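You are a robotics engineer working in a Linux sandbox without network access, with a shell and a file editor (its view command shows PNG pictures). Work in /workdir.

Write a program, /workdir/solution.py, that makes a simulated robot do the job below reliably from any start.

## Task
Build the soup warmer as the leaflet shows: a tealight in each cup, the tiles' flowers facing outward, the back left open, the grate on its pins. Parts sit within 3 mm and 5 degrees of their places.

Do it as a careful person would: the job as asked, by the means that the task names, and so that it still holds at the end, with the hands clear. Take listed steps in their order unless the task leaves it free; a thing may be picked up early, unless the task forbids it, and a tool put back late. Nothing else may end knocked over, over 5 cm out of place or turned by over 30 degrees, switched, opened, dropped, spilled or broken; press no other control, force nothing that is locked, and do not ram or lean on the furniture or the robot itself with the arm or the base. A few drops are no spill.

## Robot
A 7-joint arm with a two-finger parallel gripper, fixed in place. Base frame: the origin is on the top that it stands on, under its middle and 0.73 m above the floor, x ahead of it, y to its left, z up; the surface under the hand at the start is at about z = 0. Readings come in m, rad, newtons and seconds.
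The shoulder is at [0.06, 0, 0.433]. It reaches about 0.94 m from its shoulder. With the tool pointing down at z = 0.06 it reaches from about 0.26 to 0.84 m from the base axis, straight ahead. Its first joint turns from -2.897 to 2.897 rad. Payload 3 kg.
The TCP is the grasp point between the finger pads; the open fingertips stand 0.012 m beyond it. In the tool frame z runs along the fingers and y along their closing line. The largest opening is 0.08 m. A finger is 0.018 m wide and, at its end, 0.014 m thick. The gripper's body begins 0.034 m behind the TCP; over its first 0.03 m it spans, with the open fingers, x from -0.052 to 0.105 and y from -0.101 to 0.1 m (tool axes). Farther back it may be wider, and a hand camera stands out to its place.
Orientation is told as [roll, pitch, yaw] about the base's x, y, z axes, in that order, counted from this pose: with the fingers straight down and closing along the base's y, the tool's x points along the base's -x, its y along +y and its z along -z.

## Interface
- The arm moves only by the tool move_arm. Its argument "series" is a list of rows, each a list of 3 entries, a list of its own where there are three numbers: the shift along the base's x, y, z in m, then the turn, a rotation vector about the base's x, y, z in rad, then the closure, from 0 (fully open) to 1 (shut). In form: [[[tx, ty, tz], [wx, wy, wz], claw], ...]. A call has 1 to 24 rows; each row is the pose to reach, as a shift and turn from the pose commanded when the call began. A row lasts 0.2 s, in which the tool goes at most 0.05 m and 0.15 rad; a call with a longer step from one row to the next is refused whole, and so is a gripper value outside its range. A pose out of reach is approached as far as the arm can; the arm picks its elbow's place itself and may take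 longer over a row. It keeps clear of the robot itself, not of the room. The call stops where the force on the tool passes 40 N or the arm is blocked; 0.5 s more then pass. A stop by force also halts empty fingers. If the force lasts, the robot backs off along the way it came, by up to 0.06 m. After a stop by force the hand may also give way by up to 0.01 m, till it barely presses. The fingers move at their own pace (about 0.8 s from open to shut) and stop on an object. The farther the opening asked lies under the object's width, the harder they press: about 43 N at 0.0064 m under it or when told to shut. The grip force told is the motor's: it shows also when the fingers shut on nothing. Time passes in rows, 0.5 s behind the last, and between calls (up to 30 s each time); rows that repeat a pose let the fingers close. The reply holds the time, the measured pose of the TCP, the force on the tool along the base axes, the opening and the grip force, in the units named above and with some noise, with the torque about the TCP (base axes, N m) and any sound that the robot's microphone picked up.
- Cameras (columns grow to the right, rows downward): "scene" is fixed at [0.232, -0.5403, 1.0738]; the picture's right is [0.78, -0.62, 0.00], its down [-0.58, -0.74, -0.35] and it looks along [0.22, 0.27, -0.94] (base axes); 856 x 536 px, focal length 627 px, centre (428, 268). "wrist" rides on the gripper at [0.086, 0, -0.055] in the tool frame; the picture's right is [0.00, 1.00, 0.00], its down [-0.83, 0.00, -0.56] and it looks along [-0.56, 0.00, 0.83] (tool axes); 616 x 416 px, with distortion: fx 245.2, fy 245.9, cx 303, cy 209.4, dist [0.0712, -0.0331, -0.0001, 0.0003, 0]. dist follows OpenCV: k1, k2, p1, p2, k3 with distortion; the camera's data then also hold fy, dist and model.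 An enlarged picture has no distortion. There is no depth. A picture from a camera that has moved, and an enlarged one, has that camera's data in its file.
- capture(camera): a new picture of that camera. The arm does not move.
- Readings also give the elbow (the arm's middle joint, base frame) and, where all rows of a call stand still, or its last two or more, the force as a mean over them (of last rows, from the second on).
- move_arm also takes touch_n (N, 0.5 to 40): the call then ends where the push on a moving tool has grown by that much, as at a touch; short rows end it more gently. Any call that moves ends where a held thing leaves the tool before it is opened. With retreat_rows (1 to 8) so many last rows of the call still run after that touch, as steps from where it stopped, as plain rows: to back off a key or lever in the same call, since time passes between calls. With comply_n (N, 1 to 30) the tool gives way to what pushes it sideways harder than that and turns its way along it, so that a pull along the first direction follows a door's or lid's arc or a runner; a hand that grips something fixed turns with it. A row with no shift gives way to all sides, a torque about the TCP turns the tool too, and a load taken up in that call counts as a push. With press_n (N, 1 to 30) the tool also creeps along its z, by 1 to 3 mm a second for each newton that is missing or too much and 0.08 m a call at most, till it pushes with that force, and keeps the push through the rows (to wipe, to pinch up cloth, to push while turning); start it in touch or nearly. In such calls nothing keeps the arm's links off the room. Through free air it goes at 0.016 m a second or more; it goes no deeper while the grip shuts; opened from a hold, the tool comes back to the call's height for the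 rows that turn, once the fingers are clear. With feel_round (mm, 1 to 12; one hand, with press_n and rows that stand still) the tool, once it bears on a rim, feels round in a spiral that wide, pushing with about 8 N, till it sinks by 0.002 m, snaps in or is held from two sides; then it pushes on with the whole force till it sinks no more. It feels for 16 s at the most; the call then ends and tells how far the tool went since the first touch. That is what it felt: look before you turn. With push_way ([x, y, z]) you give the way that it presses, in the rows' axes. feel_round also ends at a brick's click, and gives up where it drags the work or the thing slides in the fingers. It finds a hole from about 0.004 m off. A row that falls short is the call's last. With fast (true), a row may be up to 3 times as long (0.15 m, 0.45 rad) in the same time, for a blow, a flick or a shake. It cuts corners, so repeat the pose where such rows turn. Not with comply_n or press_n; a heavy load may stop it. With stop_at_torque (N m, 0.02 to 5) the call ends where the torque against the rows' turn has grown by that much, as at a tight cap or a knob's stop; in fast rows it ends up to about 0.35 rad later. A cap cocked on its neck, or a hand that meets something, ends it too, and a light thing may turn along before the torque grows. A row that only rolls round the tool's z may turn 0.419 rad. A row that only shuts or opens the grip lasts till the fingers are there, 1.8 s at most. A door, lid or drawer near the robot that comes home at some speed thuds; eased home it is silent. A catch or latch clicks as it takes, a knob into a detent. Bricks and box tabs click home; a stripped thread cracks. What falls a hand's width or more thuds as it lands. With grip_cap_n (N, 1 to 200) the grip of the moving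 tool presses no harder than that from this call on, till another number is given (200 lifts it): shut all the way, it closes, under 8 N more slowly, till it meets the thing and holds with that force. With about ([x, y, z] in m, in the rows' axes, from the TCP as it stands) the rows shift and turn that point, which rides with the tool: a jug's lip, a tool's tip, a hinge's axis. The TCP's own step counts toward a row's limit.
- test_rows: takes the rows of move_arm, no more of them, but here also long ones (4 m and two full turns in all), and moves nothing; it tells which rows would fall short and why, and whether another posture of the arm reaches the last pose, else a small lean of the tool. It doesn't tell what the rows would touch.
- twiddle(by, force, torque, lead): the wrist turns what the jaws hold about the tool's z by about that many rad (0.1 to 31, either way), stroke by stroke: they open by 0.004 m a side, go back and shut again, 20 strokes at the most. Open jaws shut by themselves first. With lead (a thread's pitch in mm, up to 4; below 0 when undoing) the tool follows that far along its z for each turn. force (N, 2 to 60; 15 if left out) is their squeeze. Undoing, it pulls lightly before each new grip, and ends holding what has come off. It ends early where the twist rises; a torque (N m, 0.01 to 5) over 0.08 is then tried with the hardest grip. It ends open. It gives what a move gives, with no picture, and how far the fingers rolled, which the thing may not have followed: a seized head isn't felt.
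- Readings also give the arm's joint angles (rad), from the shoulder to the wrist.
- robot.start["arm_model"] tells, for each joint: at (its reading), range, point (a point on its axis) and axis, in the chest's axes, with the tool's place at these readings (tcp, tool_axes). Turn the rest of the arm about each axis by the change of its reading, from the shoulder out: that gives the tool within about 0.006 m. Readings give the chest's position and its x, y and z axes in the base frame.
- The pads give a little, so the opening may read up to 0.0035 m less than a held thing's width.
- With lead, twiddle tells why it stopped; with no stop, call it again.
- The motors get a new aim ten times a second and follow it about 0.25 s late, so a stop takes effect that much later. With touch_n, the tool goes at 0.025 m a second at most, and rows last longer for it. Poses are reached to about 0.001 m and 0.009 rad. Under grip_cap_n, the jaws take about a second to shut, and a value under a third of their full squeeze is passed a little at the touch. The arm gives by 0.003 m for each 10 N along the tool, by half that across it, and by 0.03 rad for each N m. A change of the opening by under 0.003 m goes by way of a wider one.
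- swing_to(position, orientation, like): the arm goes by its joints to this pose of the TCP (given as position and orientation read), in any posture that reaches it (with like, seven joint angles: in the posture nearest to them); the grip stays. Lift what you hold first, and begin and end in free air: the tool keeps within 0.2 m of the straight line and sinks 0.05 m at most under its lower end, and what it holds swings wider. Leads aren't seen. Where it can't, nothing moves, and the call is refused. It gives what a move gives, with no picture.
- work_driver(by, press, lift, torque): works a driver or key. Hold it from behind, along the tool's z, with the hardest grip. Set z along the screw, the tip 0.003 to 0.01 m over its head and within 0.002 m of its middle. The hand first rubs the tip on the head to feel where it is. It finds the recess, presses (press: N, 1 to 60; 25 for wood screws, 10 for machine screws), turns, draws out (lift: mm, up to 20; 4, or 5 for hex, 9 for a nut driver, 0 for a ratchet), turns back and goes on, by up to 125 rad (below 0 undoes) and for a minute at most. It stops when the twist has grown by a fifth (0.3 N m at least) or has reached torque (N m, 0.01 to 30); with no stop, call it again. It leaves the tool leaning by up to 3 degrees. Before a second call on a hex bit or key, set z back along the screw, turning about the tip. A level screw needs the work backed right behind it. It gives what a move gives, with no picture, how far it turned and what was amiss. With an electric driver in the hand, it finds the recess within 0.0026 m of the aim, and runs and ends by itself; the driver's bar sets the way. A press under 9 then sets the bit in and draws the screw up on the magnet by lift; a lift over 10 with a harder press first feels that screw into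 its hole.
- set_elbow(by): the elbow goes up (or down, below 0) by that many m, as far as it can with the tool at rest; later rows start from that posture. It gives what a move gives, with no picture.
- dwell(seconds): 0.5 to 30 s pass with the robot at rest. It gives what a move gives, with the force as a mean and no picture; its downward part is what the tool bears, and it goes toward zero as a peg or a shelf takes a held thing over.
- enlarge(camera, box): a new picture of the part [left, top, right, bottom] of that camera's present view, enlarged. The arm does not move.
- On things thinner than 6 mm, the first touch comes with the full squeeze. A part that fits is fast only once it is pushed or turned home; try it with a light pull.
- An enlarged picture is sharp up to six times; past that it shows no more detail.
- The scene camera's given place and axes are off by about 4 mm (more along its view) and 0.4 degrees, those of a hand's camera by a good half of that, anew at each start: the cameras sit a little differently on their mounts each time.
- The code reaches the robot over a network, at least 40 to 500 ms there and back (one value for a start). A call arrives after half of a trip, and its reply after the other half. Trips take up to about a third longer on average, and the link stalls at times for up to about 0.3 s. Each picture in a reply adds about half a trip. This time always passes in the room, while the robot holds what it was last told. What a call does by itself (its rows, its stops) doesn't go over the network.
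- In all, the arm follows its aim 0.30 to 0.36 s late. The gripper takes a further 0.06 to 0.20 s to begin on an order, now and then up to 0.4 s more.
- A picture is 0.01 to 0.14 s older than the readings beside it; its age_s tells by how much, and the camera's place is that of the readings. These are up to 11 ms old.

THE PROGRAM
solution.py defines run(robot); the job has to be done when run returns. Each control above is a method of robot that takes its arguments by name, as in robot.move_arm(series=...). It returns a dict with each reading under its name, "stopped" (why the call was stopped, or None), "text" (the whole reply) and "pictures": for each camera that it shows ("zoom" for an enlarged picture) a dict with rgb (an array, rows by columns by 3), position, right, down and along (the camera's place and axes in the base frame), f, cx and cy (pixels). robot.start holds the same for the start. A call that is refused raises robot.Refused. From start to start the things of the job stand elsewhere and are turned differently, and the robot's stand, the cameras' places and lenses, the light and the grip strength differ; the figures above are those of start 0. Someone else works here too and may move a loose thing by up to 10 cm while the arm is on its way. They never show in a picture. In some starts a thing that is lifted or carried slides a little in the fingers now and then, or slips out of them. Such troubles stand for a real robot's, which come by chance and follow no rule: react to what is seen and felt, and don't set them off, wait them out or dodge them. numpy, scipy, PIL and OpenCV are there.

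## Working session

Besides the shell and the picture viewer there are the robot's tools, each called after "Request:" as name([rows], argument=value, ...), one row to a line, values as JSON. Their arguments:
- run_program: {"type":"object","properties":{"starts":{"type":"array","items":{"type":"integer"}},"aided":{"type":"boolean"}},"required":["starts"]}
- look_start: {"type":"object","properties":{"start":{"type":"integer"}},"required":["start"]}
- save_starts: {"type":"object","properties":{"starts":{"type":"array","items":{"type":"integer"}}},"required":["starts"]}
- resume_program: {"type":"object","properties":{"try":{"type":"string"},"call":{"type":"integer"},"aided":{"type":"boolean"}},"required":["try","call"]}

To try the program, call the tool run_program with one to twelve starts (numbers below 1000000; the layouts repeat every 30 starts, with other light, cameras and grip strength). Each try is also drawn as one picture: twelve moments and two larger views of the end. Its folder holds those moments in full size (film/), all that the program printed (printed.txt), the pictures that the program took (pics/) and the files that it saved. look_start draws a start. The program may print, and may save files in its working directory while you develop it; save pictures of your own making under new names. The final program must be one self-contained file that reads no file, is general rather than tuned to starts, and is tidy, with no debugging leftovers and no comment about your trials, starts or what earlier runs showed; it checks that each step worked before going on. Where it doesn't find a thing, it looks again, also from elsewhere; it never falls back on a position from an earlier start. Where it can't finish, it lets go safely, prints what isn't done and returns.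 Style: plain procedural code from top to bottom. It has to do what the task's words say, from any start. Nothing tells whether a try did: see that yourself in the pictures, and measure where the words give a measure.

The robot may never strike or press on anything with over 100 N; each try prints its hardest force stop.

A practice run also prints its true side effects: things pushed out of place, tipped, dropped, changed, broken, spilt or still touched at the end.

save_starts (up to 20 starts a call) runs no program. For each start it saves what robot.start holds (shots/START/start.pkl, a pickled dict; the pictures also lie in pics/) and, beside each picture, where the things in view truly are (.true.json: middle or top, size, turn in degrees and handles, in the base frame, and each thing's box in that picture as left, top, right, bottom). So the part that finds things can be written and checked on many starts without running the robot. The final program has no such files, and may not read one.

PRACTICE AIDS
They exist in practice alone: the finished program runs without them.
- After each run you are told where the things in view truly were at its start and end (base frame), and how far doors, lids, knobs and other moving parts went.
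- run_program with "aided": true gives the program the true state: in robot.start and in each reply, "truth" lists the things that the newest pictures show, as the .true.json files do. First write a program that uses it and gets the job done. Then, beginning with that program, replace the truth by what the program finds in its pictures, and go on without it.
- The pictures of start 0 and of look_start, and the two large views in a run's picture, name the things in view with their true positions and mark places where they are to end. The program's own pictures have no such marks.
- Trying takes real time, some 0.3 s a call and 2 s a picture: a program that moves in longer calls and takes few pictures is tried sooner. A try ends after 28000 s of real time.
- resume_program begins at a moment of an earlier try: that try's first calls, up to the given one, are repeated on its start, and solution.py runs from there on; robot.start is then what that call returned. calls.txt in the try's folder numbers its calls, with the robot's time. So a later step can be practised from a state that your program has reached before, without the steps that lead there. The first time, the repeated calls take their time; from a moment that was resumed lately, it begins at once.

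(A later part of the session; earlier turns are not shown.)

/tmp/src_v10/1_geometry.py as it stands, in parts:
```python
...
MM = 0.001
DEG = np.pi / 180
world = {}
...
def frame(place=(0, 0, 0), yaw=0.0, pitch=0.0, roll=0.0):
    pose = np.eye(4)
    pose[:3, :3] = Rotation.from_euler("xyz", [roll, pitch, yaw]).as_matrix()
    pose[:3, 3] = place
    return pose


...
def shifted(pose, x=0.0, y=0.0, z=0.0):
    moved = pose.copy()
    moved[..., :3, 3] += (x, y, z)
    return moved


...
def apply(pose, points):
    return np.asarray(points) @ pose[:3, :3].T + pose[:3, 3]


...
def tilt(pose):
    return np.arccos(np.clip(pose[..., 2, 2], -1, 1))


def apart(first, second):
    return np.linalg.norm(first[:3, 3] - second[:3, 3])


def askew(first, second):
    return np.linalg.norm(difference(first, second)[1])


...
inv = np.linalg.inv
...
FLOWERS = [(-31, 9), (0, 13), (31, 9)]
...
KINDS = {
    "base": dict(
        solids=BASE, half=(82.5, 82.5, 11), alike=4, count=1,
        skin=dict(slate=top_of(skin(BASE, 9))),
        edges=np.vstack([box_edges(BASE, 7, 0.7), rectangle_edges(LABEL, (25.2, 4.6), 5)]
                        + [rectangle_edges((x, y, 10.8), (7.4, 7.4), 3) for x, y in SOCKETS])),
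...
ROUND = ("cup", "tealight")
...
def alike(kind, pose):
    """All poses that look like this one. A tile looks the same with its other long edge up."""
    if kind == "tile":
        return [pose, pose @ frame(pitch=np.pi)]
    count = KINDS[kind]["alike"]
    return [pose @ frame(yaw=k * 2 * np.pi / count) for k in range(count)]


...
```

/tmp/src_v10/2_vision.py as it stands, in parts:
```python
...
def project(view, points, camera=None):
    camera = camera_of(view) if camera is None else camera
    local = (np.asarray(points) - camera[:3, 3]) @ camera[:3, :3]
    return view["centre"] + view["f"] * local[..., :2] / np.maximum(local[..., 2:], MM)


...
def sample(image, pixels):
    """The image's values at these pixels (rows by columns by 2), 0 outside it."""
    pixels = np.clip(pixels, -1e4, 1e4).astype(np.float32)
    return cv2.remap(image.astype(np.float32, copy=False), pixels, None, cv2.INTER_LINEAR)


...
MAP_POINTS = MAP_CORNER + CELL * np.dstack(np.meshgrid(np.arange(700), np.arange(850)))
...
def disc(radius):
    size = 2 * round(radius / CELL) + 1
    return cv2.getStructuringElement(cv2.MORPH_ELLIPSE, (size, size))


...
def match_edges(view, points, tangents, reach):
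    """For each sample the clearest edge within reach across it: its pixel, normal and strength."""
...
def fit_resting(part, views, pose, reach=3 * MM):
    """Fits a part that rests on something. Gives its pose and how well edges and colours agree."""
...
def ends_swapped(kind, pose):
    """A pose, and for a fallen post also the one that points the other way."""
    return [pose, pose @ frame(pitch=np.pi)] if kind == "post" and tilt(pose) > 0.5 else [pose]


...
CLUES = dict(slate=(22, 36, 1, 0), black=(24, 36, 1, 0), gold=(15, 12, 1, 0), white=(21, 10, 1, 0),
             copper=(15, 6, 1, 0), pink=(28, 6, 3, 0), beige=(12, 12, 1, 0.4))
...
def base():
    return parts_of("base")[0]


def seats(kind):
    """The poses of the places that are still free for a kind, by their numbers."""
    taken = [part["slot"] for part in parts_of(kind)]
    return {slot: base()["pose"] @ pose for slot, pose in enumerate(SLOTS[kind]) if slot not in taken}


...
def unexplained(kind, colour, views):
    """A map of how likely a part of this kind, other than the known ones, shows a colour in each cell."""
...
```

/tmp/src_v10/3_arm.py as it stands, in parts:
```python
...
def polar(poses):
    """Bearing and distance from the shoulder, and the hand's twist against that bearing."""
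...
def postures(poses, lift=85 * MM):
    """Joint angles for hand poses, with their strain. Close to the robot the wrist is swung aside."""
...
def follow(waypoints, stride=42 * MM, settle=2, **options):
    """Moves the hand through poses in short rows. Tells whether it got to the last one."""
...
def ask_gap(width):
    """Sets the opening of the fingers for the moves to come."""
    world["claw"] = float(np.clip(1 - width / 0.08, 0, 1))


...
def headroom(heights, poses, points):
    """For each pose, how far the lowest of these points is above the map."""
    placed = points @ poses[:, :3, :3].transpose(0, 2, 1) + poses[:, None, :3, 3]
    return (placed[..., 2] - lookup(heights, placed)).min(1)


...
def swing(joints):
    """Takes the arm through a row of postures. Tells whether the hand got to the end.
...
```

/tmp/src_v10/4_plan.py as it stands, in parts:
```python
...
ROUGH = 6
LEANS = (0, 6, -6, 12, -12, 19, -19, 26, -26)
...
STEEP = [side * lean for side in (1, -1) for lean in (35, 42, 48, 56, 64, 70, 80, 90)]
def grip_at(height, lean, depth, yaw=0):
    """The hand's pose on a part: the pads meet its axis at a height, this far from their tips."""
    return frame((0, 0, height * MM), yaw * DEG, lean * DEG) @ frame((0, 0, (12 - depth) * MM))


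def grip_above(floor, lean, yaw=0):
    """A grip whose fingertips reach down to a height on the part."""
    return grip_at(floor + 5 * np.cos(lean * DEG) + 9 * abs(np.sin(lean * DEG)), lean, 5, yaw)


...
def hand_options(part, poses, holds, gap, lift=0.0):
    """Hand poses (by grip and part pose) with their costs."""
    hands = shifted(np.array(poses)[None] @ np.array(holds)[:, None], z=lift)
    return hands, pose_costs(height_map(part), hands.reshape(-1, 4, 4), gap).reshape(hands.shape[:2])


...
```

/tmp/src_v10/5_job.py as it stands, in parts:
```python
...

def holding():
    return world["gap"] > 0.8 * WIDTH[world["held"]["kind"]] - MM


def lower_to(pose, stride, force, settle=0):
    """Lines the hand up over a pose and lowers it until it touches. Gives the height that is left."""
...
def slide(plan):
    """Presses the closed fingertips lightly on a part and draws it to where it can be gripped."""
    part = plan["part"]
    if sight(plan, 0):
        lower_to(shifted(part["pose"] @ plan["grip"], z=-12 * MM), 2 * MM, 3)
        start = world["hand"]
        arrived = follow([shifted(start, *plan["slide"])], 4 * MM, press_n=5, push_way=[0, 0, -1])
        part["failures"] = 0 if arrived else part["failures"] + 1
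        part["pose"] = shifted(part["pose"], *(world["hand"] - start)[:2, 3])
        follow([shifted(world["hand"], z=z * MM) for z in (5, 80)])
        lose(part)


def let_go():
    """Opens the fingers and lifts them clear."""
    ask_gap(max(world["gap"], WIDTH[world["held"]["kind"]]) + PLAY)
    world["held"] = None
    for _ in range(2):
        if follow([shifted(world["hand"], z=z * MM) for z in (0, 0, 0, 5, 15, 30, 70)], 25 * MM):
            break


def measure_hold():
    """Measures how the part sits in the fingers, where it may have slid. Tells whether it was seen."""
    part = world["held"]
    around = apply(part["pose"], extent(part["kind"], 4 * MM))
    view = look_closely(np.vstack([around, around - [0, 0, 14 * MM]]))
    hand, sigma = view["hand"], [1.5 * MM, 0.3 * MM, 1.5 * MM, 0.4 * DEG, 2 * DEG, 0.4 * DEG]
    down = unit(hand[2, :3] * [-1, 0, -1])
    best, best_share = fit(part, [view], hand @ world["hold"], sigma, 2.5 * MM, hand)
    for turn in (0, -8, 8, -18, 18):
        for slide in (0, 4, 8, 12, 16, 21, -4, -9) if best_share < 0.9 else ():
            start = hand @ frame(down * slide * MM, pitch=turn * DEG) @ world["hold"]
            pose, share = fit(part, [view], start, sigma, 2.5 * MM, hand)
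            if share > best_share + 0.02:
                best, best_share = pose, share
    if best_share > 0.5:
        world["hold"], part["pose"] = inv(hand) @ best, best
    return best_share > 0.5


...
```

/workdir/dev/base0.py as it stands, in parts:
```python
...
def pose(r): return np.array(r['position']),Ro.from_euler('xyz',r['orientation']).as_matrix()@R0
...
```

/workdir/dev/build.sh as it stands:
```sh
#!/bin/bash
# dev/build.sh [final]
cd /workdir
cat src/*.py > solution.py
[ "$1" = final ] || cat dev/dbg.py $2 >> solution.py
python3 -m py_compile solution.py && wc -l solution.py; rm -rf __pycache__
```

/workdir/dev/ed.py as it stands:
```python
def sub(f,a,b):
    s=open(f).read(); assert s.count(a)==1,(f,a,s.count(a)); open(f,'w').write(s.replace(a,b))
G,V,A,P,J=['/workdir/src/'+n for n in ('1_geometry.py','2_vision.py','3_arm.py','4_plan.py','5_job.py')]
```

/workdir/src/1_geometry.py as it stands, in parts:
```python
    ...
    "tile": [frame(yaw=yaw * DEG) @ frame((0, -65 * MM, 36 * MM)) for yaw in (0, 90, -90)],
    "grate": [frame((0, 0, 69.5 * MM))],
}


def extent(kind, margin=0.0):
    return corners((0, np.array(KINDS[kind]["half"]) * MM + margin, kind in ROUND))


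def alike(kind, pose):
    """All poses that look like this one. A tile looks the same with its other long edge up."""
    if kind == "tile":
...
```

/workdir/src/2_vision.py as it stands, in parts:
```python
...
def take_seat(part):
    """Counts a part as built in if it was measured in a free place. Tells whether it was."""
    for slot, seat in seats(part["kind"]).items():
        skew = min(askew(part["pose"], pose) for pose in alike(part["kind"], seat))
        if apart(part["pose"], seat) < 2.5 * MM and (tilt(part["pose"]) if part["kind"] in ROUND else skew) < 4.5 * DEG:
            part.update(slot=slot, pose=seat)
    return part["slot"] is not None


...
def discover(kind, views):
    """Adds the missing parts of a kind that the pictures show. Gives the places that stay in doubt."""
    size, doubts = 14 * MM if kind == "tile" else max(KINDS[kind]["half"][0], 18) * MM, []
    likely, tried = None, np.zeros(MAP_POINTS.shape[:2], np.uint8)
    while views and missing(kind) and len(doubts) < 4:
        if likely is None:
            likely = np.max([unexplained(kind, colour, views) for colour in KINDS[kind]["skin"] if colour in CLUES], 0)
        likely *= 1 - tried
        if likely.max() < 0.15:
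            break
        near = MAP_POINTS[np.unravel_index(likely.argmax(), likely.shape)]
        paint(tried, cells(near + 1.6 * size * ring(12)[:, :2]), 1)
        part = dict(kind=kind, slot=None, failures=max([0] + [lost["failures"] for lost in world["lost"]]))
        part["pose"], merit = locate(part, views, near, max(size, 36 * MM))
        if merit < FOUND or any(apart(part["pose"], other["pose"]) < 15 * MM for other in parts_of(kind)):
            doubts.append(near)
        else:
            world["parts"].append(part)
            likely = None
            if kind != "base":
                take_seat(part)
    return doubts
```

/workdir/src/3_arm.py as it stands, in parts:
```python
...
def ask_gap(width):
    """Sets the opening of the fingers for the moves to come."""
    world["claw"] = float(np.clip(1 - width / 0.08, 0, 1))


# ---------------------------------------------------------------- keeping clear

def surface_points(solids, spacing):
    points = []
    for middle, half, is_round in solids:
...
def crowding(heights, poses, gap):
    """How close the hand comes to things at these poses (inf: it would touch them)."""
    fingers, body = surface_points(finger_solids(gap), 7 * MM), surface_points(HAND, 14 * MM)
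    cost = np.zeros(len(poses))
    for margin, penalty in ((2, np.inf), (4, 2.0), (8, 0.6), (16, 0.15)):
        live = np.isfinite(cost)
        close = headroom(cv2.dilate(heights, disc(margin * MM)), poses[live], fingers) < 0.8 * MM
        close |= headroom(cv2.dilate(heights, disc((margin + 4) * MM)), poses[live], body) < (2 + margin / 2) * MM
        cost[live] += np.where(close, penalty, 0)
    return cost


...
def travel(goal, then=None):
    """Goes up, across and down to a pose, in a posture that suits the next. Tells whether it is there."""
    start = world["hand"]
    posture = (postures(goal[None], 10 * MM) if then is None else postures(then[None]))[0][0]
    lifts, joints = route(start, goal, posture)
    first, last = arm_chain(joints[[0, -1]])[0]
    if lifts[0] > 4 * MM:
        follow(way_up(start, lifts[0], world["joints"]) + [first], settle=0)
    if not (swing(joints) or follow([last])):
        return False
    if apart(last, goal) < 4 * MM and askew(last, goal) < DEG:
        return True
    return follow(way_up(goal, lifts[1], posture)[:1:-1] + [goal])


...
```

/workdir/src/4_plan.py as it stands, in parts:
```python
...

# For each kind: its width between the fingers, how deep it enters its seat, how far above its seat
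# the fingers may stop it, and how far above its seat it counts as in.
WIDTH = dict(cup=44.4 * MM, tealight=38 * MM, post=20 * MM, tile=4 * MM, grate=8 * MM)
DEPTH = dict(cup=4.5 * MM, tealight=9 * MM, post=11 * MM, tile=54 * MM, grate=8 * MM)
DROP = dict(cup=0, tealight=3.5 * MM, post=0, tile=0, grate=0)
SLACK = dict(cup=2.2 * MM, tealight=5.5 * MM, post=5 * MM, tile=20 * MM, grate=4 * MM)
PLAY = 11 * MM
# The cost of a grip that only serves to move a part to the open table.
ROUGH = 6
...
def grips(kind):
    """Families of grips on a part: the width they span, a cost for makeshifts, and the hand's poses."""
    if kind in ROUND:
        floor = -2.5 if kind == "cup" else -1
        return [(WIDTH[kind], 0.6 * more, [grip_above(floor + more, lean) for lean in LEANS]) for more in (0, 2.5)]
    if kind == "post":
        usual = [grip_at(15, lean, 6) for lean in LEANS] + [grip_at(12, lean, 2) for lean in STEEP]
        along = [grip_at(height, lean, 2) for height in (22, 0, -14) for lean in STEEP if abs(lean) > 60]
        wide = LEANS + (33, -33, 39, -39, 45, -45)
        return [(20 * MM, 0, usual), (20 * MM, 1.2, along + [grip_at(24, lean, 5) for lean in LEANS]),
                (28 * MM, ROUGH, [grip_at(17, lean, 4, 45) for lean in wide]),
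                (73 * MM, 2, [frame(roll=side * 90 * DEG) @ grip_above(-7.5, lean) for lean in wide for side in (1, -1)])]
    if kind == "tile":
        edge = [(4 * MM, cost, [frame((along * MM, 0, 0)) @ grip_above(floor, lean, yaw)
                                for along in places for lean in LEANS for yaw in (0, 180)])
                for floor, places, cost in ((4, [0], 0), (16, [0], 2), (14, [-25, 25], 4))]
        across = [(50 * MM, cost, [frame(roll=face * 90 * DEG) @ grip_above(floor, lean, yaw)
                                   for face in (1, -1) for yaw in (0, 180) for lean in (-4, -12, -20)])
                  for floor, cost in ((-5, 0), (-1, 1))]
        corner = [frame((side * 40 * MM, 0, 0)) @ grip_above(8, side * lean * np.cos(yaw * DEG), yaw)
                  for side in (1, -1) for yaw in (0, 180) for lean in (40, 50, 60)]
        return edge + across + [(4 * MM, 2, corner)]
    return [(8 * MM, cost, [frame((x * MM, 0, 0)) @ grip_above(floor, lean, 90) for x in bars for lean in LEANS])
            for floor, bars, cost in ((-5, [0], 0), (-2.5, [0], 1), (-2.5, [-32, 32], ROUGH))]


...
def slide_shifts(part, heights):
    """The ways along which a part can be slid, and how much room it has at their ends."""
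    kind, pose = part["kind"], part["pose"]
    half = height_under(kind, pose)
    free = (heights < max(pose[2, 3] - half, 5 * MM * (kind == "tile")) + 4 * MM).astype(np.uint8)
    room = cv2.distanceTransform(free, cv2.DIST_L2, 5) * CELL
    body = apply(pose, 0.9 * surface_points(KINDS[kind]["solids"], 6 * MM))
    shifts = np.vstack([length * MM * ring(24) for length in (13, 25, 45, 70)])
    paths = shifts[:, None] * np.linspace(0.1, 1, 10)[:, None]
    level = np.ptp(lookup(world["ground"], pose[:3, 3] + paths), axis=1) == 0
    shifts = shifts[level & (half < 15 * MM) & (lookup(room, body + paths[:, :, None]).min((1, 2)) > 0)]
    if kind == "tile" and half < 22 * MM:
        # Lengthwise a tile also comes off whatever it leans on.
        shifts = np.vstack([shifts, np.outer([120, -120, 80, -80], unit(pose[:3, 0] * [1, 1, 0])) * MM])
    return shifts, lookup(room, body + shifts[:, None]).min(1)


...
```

```bash
cd /workdir; ls runs | tail -14; grep -n -B6 -A4 'its limit' runs/026_*228*/log.txt | grep -v 'fit#' | cut -c1-260 | head -50; python3 - <<'E'
import pickle,glob
d=pickle.load(open(glob.glob('runs/026_*228*/dbg.pkl')[0],'rb'))
for i,(n,k,r) in enumerate(d['moves']):
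    if r['stopped'] and 'limit' in r['stopped']:
        for n,k,r in d['moves'][i-1:i+2]:
            print(n,{a:b for a,b in k.items() if a!='series'},[round(x[0][2]*1000,1) for x in k['series']]); print(r['text'][:700]); print()
        break
E
```

```text
024_start201
025_start201
026_start190
026_start201
026_start210
026_start211
026_start212
026_start214
026_start220
026_start227
026_start228
026_start229
026_start233
026_start234
22- 48 PICK_UP True gap 44.0
24- 53 HOLD#26 cup True 1.00 [-0.42 -0.22  0.94] [ 0.06 -0.24 -0.01] E(0.4 -0.6 -0.6 y0 t0)
25- 54  lower f6 left -0.0 off [-0.32  0.9 ] 0.3
26- 55  HOLD#27 cup True 1.00 [-0.14 -0.01  0.07] [ 0.08  0.09 -0.  ] E(-0.9 -0.1 -0.4 y0 t0)
27- 56  lower f12 left 1.3 off [0.1 0.7] 0.5
28: 57 MOVE {} z34.6 F [-1.3, 1.0, 1.2] T [0.04, -0.03, 0.08] gap 0.0551 stops so far: 1, the hardest at 40 N / stopped in row 1: the force on the tool passed its limit at 40 N (the readings are from after the stop)
30- 59 SEAT cup 0
31- 59 CHOOSE tealight cost 20.0 part (636.5 -330.7 16.0 y1.7 t0.0) hand (636.5 -330.7 27.0 y-73.3 t0.0) -> (460.8 -36.7 49.5 y-45.0 t0.0)  t113 [-0.09  0.42  0.    2.65  0.03  0.08  0.94]
--
60- 97 SEAT tealight 1
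61- 97 CHOOSE post cost 2.1 part (344.1 -24.0 10.0 y-40.7 t90.0) hand (339.3 -25.7 34.2 y20.0 t17.0) -> (388.8 23.8 34.2 y20.0 t17.0) SLIDE t174 [-0.18  0.43  0.    2.53 -0.02  0.18  0.1 ]
64-103  MOVE {'touch_n': 3} z34.2 F [-0.2, 0.6, 0.6] T [0.02, -0.04, -0.02] gap 0.0001 stops so far: 1, the hardest at 40 N / stopped in row 8: touch
65-103 lower f3 left 11.9 off [-0.02 -0.19] 0.5
66:104 MOVE {'press_n': 5, 'push_way': [0, 0, -1]} z34.5 F [0.5, -1.1, -0.4] T [0.03, -0.02, -0.04] gap 0.0028 stops so far: 2, the hardest at 40 N / stopped in row 13: the force on the tool passed its limit at 40 N (the readings are from after the stop)
67-105 LOSE post (373.6 7.0 10.2 y-40.5 t89.9)
68-105  LOOK_AROUND [373.63   7.01]
69-109 DISCOVER post [107, 109] ['(368.1 0.4 10.0 y-42.7 t90.0)E(-0.9 0.4 0.0 y11 t90)'] doubts []
70-109 CHOOSE post cost 2.6 part (368.1 0.4 10.0 y-42.7 t90.0) hand (364.7 -5.5 33.5 y60.0 t10.0) -> (414.2 44.0 33.5 y60.0 t10.0) SLIDE t204 [-0.38  0.1   0.13  2.8   0.72  0.46 -2.61]
56 {'touch_n': 12} [0.0, -1.8, -3.5, -5.3, -7.0, -8.8, -10.5]
t: 109.7
position: [0.461, -0.0356, 0.0352]
orientation: [-0.003, 0.007, -1.054]
force: [-0.8, 0.1, 2.6]
torque: [-0.01, -0.02, 0.02]
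finger_gap: 0.0443
grip_force: 37.7
joint angles: [-0.094, 0.661, 0.007, 2.546, 0.019, -0.059, 0.948]
elbow: [0.3167, -0.023, 0.6303]
joints allow a turn about the tool's z of: [2.094, -5.585]
chest position: [0.0, 0.0002, 0.4331]
chest axes: [[1.0, 0.0, 0.0], [0.0, 1.0, 0.0], [0.0, 0.0, 1.0]]

57 {} [0.0, 0.0, 0.0, 5.0, 15.0, 30.0, 50.0, 70.0, 70.0, 70.0]
t: 110.7
position: [0.461, -0.0351, 0.0346]
orientation: [-0.003, 0.007, -1.054]
force: [-1.3, 1.0, 1.2]
torque: [0.04, -0.03, 0.08]
finger_gap: 0.0551
grip_force: 0.1
joint angles: [-0.094, 0.665, 0.009, 2.545, 0.019, -0.063, 0.946]
elbow: [0.3196, -0.0243, 0.6305]
joints allow a turn about the tool's z of: [2.094, -5.585]
chest position: [0.0, 0.0002, 0.4331]
chest axes: [[1.0, 0.0, 0.0], [0.0, 1.0, 0.0], [0.0, 0.0, 1.0]]
stops so far: 1, the hardest at 40 N
stopped in row 1: the force on the tool passed its limit at 40 N (the readings are from after the stop); the commanded pose is now the measured one

58 {} [0.0, 0.0, 0.0, 5.0, 15.0, 30.0, 50.0, 70.0, 70.0, 70.0]
t: 113.8
position: [0.4612, -0.0346, 0.1044]
orientation: [-0.001, 0.007, -1.054]
force: [-0.4, 0.0, 0.4]
mean force: [-0.25, 0.05, 0.18]
torque: [0.01, -0.06, 0.04]
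finger_gap: 0.0551
grip_force: 0.1
joint angles: [-0.086, 0.419, 0.003, 2.646, 0.03, 0.084, 0.942]
elbow: [0.2623, -0.0185, 0.6893]
joints allow a turn about the tool's z of: [1.92, -5.585]
chest position: [0.0, 0.0002, 0.4331]
chest axes: [[1.0, 0.0, 0.0], [0.0, 1.0, 0.0], [0.0, 0.0, 1.0]]
stops so far: 1, the hardest at 40 N
```

```bash
cd /workdir; cp -r src /tmp/src_v10b; awk 'length>110{print FILENAME":"FNR": "length": "$0}' src/*.py; python3 -m pyflakes --version 2>/dev/null; python3 -m pycodestyle --version 2>/dev/null; cat dev/brief.sh
```

```text
src/1_geometry.py:183: 111:     bloom = np.any([np.hypot(samples[:, 0] / MM - x, samples[:, 2] / MM) < radius for x, radius in FLOWERS], 0)
src/2_vision.py:154: 115:     tones = np.vstack([sample(view["tones"], project(view, ahead))[sample(view["open"], project(view, ahead)) == 1]
src/2_vision.py:171: 115:     return sorted(cv2.findContours(grid, cv2.RETR_EXTERNAL, cv2.CHAIN_APPROX_SIMPLE)[0], key=cv2.contourArea)[::-1]
src/2_vision.py:199: 114:     tall = cv2.morphologyEx(cv2.morphologyEx(other, cv2.MORPH_CLOSE, disc(4 * MM)), cv2.MORPH_OPEN, disc(50 * MM))
src/2_vision.py:304: 116:         return np.concatenate([((project(view, apply(pose, points), view["given"] @ seat) - pixels) * normal).sum(1)
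src/2_vision.py:316: 114:                 pixels, normal, strength = match_edges(view, apply(pose, points), tangents @ pose[:3, :3].T, span)
src/2_vision.py:472: 113:     results = [fit_resting(part, views, pose) for guess in guesses for pose in ends_swapped(part["kind"], guess)]
src/2_vision.py:524: 120:         if apart(part["pose"], seat) < 2.5 * MM and (tilt(part["pose"]) if part["kind"] in ROUND else skew) < 4.5 * DEG:
src/2_vision.py:563: 119:             likely = np.max([unexplained(kind, colour, views) for colour in KINDS[kind]["skin"] if colour in CLUES], 0)
src/3_arm.py:181: 114:         close |= headroom(cv2.dilate(heights, disc((margin + 4) * MM)), poses[live], body) < (2 + margin / 2) * MM
src/3_arm.py:293: 112:     changes = [(turn, tip, more) for turn in range(-165, 181, 15) for tip in (0, -12, 12) for more in (0, 0.04)]
src/4_plan.py:33: 115:         return [(WIDTH[kind], 0.6 * more, [grip_above(floor + more, lean) for lean in LEANS]) for more in (0, 2.5)]
src/4_plan.py:40: 122:                 (73 * MM, 2, [frame(roll=side * 90 * DEG) @ grip_above(-7.5, lean) for lean in wide for side in (1, -1)])]
src/4_plan.py:51: 113:     return [(8 * MM, cost, [frame((x * MM, 0, 0)) @ grip_above(floor, lean, 90) for x in bars for lean in LEANS])
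src/4_plan.py:110: 111:     poses = [frame(yaw=np.arctan2(*offset[spot][::-1]) + yaw * DEG, pitch=pitch * DEG) for yaw, pitch in turns]
src/4_plan.py:166: 120:     onward = np.minimum(onward, 40) + 10 * np.abs(polar(ends)[1] - 0.5) - 30 * np.minimum(room, 0.06) + 50 * (room == 0)
src/5_job.py:265: 111:     hands, costs = hand_options(part, ends, [inv(world["hold"])], world["gap"] + PLAY, DROP[part["kind"]] + MM)
src/5_job.py:317: 123:         if in_place and np.linalg.norm((above - world["hand"])[:2, 3]) < 10 * MM and askew(above, world["hand"]) < 8 * DEG:
#!/bin/bash
# brief log: dev/brief.sh RUN [from] [to] [width]
grep -v -E '^ *[0-9]+ +(TEST|fit#[0-9]+ [a-z]+ (0\.[7-9][0-9]|1\.00) |lower f6 left -?[01]\.|lower f12 left [0-3]\.|SEAT [a-z]+ [0-3]|PICK_UP True|SIGHT|HOLD#[0-9]+ [a-z]+ True (0\.[89]|1\.00)|parts 13)' runs/$1*/log.txt | awk -v a=${2:-0} -v b=${3:-9999} '$1>=a && $1<=b' | sed -E 's/ t[0-9]+ \[.*\]$//; s/ T \[[^]]*\]//; s/ +/ /g' | cut -c1-${4:-200}
```

```bash
cd /workdir; cat > /tmp/e1.py <<'E'
exec(open('/workdir/dev/ed.py').read())
# --- tidy
sub(G,'''    bloom = np.any([np.hypot(samples[:, 0] / MM - x, samples[:, 2] / MM) < radius for x, radius in FLOWERS], 0)
''','''    along, up = samples[:, [0, 2]].T / MM
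    bloom = np.any([np.hypot(along - x, up) < radius for x, radius in FLOWERS], axis=0)
''')
sub(V,'''    tones = np.vstack([sample(view["tones"], project(view, ahead))[sample(view["open"], project(view, ahead)) == 1]
                       for view in views])
''','''    seen = [(view, project(view, ahead)) for view in views]
    tones = np.vstack([sample(view["tones"], at)[sample(view["open"], at) == 1] for view, at in seen])
''')
sub(V,'''    return sorted(cv2.findContours(grid, cv2.RETR_EXTERNAL, cv2.CHAIN_APPROX_SIMPLE)[0], key=cv2.contourArea)[::-1]
''','''    """The outlines of a map's patches, the largest first."""
    found = cv2.findContours(grid, cv2.RETR_EXTERNAL, cv2.CHAIN_APPROX_SIMPLE)[0]
    return sorted(found, key=cv2.contourArea)[::-1]
''')
sub(V,'''    tall = cv2.morphologyEx(cv2.morphologyEx(other, cv2.MORPH_CLOSE, disc(4 * MM)), cv2.MORPH_OPEN, disc(50 * MM))
''','''    tall = cv2.morphologyEx(other, cv2.MORPH_CLOSE, disc(4 * MM))
    tall = cv2.morphologyEx(tall, cv2.MORPH_OPEN, disc(50 * MM))
''')
sub(V,'''        return np.concatenate([((project(view, apply(pose, points), view["given"] @ seat) - pixels) * normal).sum(1)
                               for view, points, pixels, normal, *_ in matches])
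''','''        across = [(project(view, apply(pose, points), view["given"] @ seat) - pixels) * normal
                  for view, points, pixels, normal, *_ in matches]
        return np.vstack(across).sum(1)
''')
sub(V,'''                pixels, normal, strength = match_edges(view, apply(pose, points), tangents @ pose[:3, :3].T, span)
''','''                along = tangents @ pose[:3, :3].T
                pixels, normal, strength = match_edges(view, apply(pose, points), along, span)
''')
sub(V,'''    results = [fit_resting(part, views, pose) for guess in guesses for pose in ends_swapped(part["kind"], guess)]
    return max(results, key=lambda result: result[1])
''','''    poses = [pose for guess in guesses for pose in ends_swapped(part["kind"], guess)]
    return max((fit_resting(part, views, pose) for pose in poses), key=lambda result: result[1])
''')
sub(V,'''    for slot, seat in seats(part["kind"]).items():
        skew = min(askew(part["pose"], pose) for pose in alike(part["kind"], seat))
        if apart(part["pose"], seat) < 2.5 * MM and (tilt(part["pose"]) if part["kind"] in ROUND else skew) < 4.5 * DEG:
''','''    kind, pose = part["kind"], part["pose"]
    for slot, seat in seats(kind).items():
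        skew = tilt(pose) if kind in ROUND else min(askew(pose, like) for like in alike(kind, seat))
        if apart(pose, seat) < 2.5 * MM and skew < 4.5 * DEG:
''')
sub(V,'''    likely, tried = None, np.zeros(MAP_POINTS.shape[:2], np.uint8)
''','''    clues = [colour for colour in KINDS[kind]["skin"] if colour in CLUES]
    likely, tried = None, np.zeros(MAP_POINTS.shape[:2], np.uint8)
''')
sub(V,'''            likely = np.max([unexplained(kind, colour, views) for colour in KINDS[kind]["skin"] if colour in CLUES], 0)
''','''            likely = np.max([unexplained(kind, colour, views) for colour in clues], axis=0)
''')
sub(A,'''        close = headroom(cv2.dilate(heights, disc(margin * MM)), poses[live], fingers) < 0.8 * MM
        close |= headroom(cv2.dilate(heights, disc((margin + 4) * MM)), poses[live], body) < (2 + margin / 2) * MM
        cost[live] += np.where(close, penalty, 0)
''','''        under_fingers = headroom(cv2.dilate(heights, disc(margin * MM)), poses[live], fingers) / MM
        under_body = headroom(cv2.dilate(heights, disc((margin + 4) * MM)), poses[live], body) / MM
        cost[live] += np.where((under_fingers < 0.8) | (under_body < 2 + margin / 2), penalty, 0)
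''')
sub(A,'''    changes = [(turn, tip, more) for turn in range(-165, 181, 15) for tip in (0, -12, 12) for more in (0, 0.04)]
''','''    changes = [(turn, tip, more)
               for turn in range(-165, 181, 15) for tip in (0, -12, 12) for more in (0, 0.04)]
''')
sub(P,'''        return [(WIDTH[kind], 0.6 * more, [grip_above(floor + more, lean) for lean in LEANS]) for more in (0, 2.5)]
''','''        return [(WIDTH[kind], 0.6 * more, [grip_above(floor + more, lean) for lean in LEANS])
                for more in (0, 2.5)]
''')
sub(P,'''        usual = [grip_at(15, lean, 6) for lean in LEANS] + [grip_at(12, lean, 2) for lean in STEEP]
''','''        usual = [grip_at(15, lean, 6) for lean in LEANS]
        usual += [grip_at(12, lean, max(2, (abs(lean) - 38) / 8)) for lean in STEEP]
''')
sub(P,'''        return [(20 * MM, 0, usual), (20 * MM, 1.2, along + [grip_at(24, lean, 5) for lean in LEANS]),
                (28 * MM, ROUGH, [grip_at(17, lean, 4, 45) for lean in wide]),
                (73 * MM, 2, [frame(roll=side * 90 * DEG) @ grip_above(-7.5, lean) for lean in wide for side in (1, -1)])]
''','''        ends = [frame(roll=side * 90 * DEG) @ grip_above(-7.5, lean) for lean in wide for side in (1, -1)]
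        return [(20 * MM, 0, usual), (20 * MM, 1.2, along + [grip_at(24, lean, 5) for lean in LEANS]),
                (28 * MM, ROUGH, [grip_at(17, lean, 4, 45) for lean in wide]), (73 * MM, 2, ends)]
''')
sub(P,'''    return [(8 * MM, cost, [frame((x * MM, 0, 0)) @ grip_above(floor, lean, 90) for x in bars for lean in LEANS])
''','''    return [(8 * MM, cost, [frame((x * MM, 0, 0)) @ grip_above(floor, lean, 90)
                            for x in bars for lean in LEANS])
''')
sub(P,'''    poses = [frame(yaw=np.arctan2(*offset[spot][::-1]) + yaw * DEG, pitch=pitch * DEG) for yaw, pitch in turns]
''','''    bearing = np.arctan2(*offset[spot][::-1])
    poses = [frame(yaw=bearing + yaw * DEG, pitch=pitch * DEG) for yaw, pitch in turns]
''')
sub(P,'''    onward = np.minimum(onward, 40) + 10 * np.abs(polar(ends)[1] - 0.5) - 30 * np.minimum(room, 0.06) + 50 * (room == 0)
''','''    onward = np.minimum(onward, 40) + 10 * np.abs(polar(ends)[1] - 0.5)
    onward += 50 * (room == 0) - 30 * np.minimum(room, 0.06)
''')
sub(J,'''    part = world["held"]
    ends = [pose for target in targets for pose in alike(part["kind"], target)]
    hands, costs = hand_options(part, ends, [inv(world["hold"])], world["gap"] + PLAY, DROP[part["kind"]] + MM)
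''','''    part, kind = world["held"], world["held"]["kind"]
    ends = [pose for target in targets for pose in alike(kind, target)]
    hands, costs = hand_options(part, ends, [inv(world["hold"])], world["gap"] + PLAY, DROP[kind] + MM)
''')
sub(J,'''        if in_place and np.linalg.norm((above - world["hand"])[:2, 3]) < 10 * MM and askew(above, world["hand"]) < 8 * DEG:
''','''        aside = np.linalg.norm((above - world["hand"])[:2, 3])
        if in_place and aside < 10 * MM and askew(above, world["hand"]) < 8 * DEG:
''')
# --- fixes
sub(A,'''    if not (swing(joints) or follow([last])):
        return False
''','''    if load and not holding():
        return False
    if not (swing(joints) or apart(world["hand"], last) < 30 * MM and follow([last])):
        return False
''')
sub(A,'''    start = world["hand"]
    posture = (postures(goal''','''    start, load = world["hand"], world["held"]
    posture = (postures(goal''')
sub(J,'''def holding():
    return world["gap"] > 0.8 * WIDTH[world["held"]["kind"]] - MM


''','')
sub(A,'''    world["claw"] = float(np.clip(1 - width / 0.08, 0, 1))
''','''    world["claw"] = float(np.clip(1 - width / 0.08, 0, 1))


def holding():
    """Tells whether the part that was gripped is still between the fingers."""
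    return world["gap"] > 0.8 * WIDTH[world["held"]["kind"]] - MM
''')
sub(P,'''# For each kind: its width between the fingers, how deep it enters its seat, how far above its seat
# the fingers may stop it, and how far above its seat it counts as in.
WIDTH = dict(cup=44.4 * MM, tealight=38 * MM, post=20 * MM, tile=4 * MM, grate=8 * MM)
DEPTH = dict(cup=4.5 * MM, tealight=9 * MM, post=11 * MM, tile=54 * MM, grate=8 * MM)
DROP = dict(cup=0, tealight=3.5 * MM, post=0, tile=0, grate=0)
SLACK = dict(cup=2.2 * MM, tealight=5.5 * MM, post=5 * MM, tile=20 * MM, grate=4 * MM)
PLAY = 11 * MM
''','''# How much wider than a part the fingers open.
PLAY = 11 * MM
''')
sub(G,'''    "grate": [frame((0, 0, 69.5 * MM))],
}
''','''    "grate": [frame((0, 0, 69.5 * MM))],
}

# For each kind: its width between the fingers, how deep it enters its seat, how far above its seat
# the fingers may stop it, and how far above its seat it counts as in.
WIDTH = dict(cup=44.4 * MM, tealight=38 * MM, post=20 * MM, tile=4 * MM, grate=8 * MM)
DEPTH = dict(cup=4.5 * MM, tealight=9 * MM, post=11 * MM, tile=54 * MM, grate=8 * MM)
DROP = dict(cup=0, tealight=3.5 * MM, post=0, tile=0, grate=0)
SLACK = dict(cup=2.2 * MM, tealight=5.5 * MM, post=5 * MM, tile=20 * MM, grate=4 * MM)
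''')
sub(J,'''    """Opens the fingers and lifts them clear."""
    ask_gap(max(world["gap"], WIDTH[world["held"]["kind"]]) + PLAY)
    world["held"] = None
    for _ in range(2):
        if follow([shifted(world["hand"], z=z * MM) for z in (0, 0, 0, 5, 15, 30, 70)], 25 * MM):
            break
''','''    """Opens the fingers and lifts them clear. Round a cup they open a little higher, off the base."""
    kind, world["held"] = world["held"]["kind"], None
    ask_gap(max(world["gap"], WIDTH[kind]) + PLAY)
    heights = [1.2 if kind == "cup" else 0] * 3 + [5, 15, 30, 70]
    for _ in range(2):
        if follow([shifted(world["hand"], z=z * MM) for z in heights], 25 * MM):
            break
''')
E
python3 /tmp/e1.py && awk 'length>110{print FILENAME":"FNR": "length": "$0}' src/*.py; dev/build.sh; grep -n 'travel(' src/*.py
```

```text
1907 solution.py
src/3_arm.py:256:def travel(goal, then=None):
src/3_arm.py:310:    return np.isfinite(cost.min()) and travel(poses[cost.argmin()])
src/5_job.py:17:        travel(frame((*place[:2], 0.42), bearing + shift + twist, 0.3 if twist else pitch))
src/5_job.py:178:            arrived = travel(hover, planned @ plan["grip"]) or apart(world["hand"], hover) < 50 * MM
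src/5_job.py:305:            travel(above, shifted(above, z=-rise))
src/5_job.py:328:        arrived = travel(shifted(target @ inv(hold), z=30 * MM), target @ inv(hold))
```

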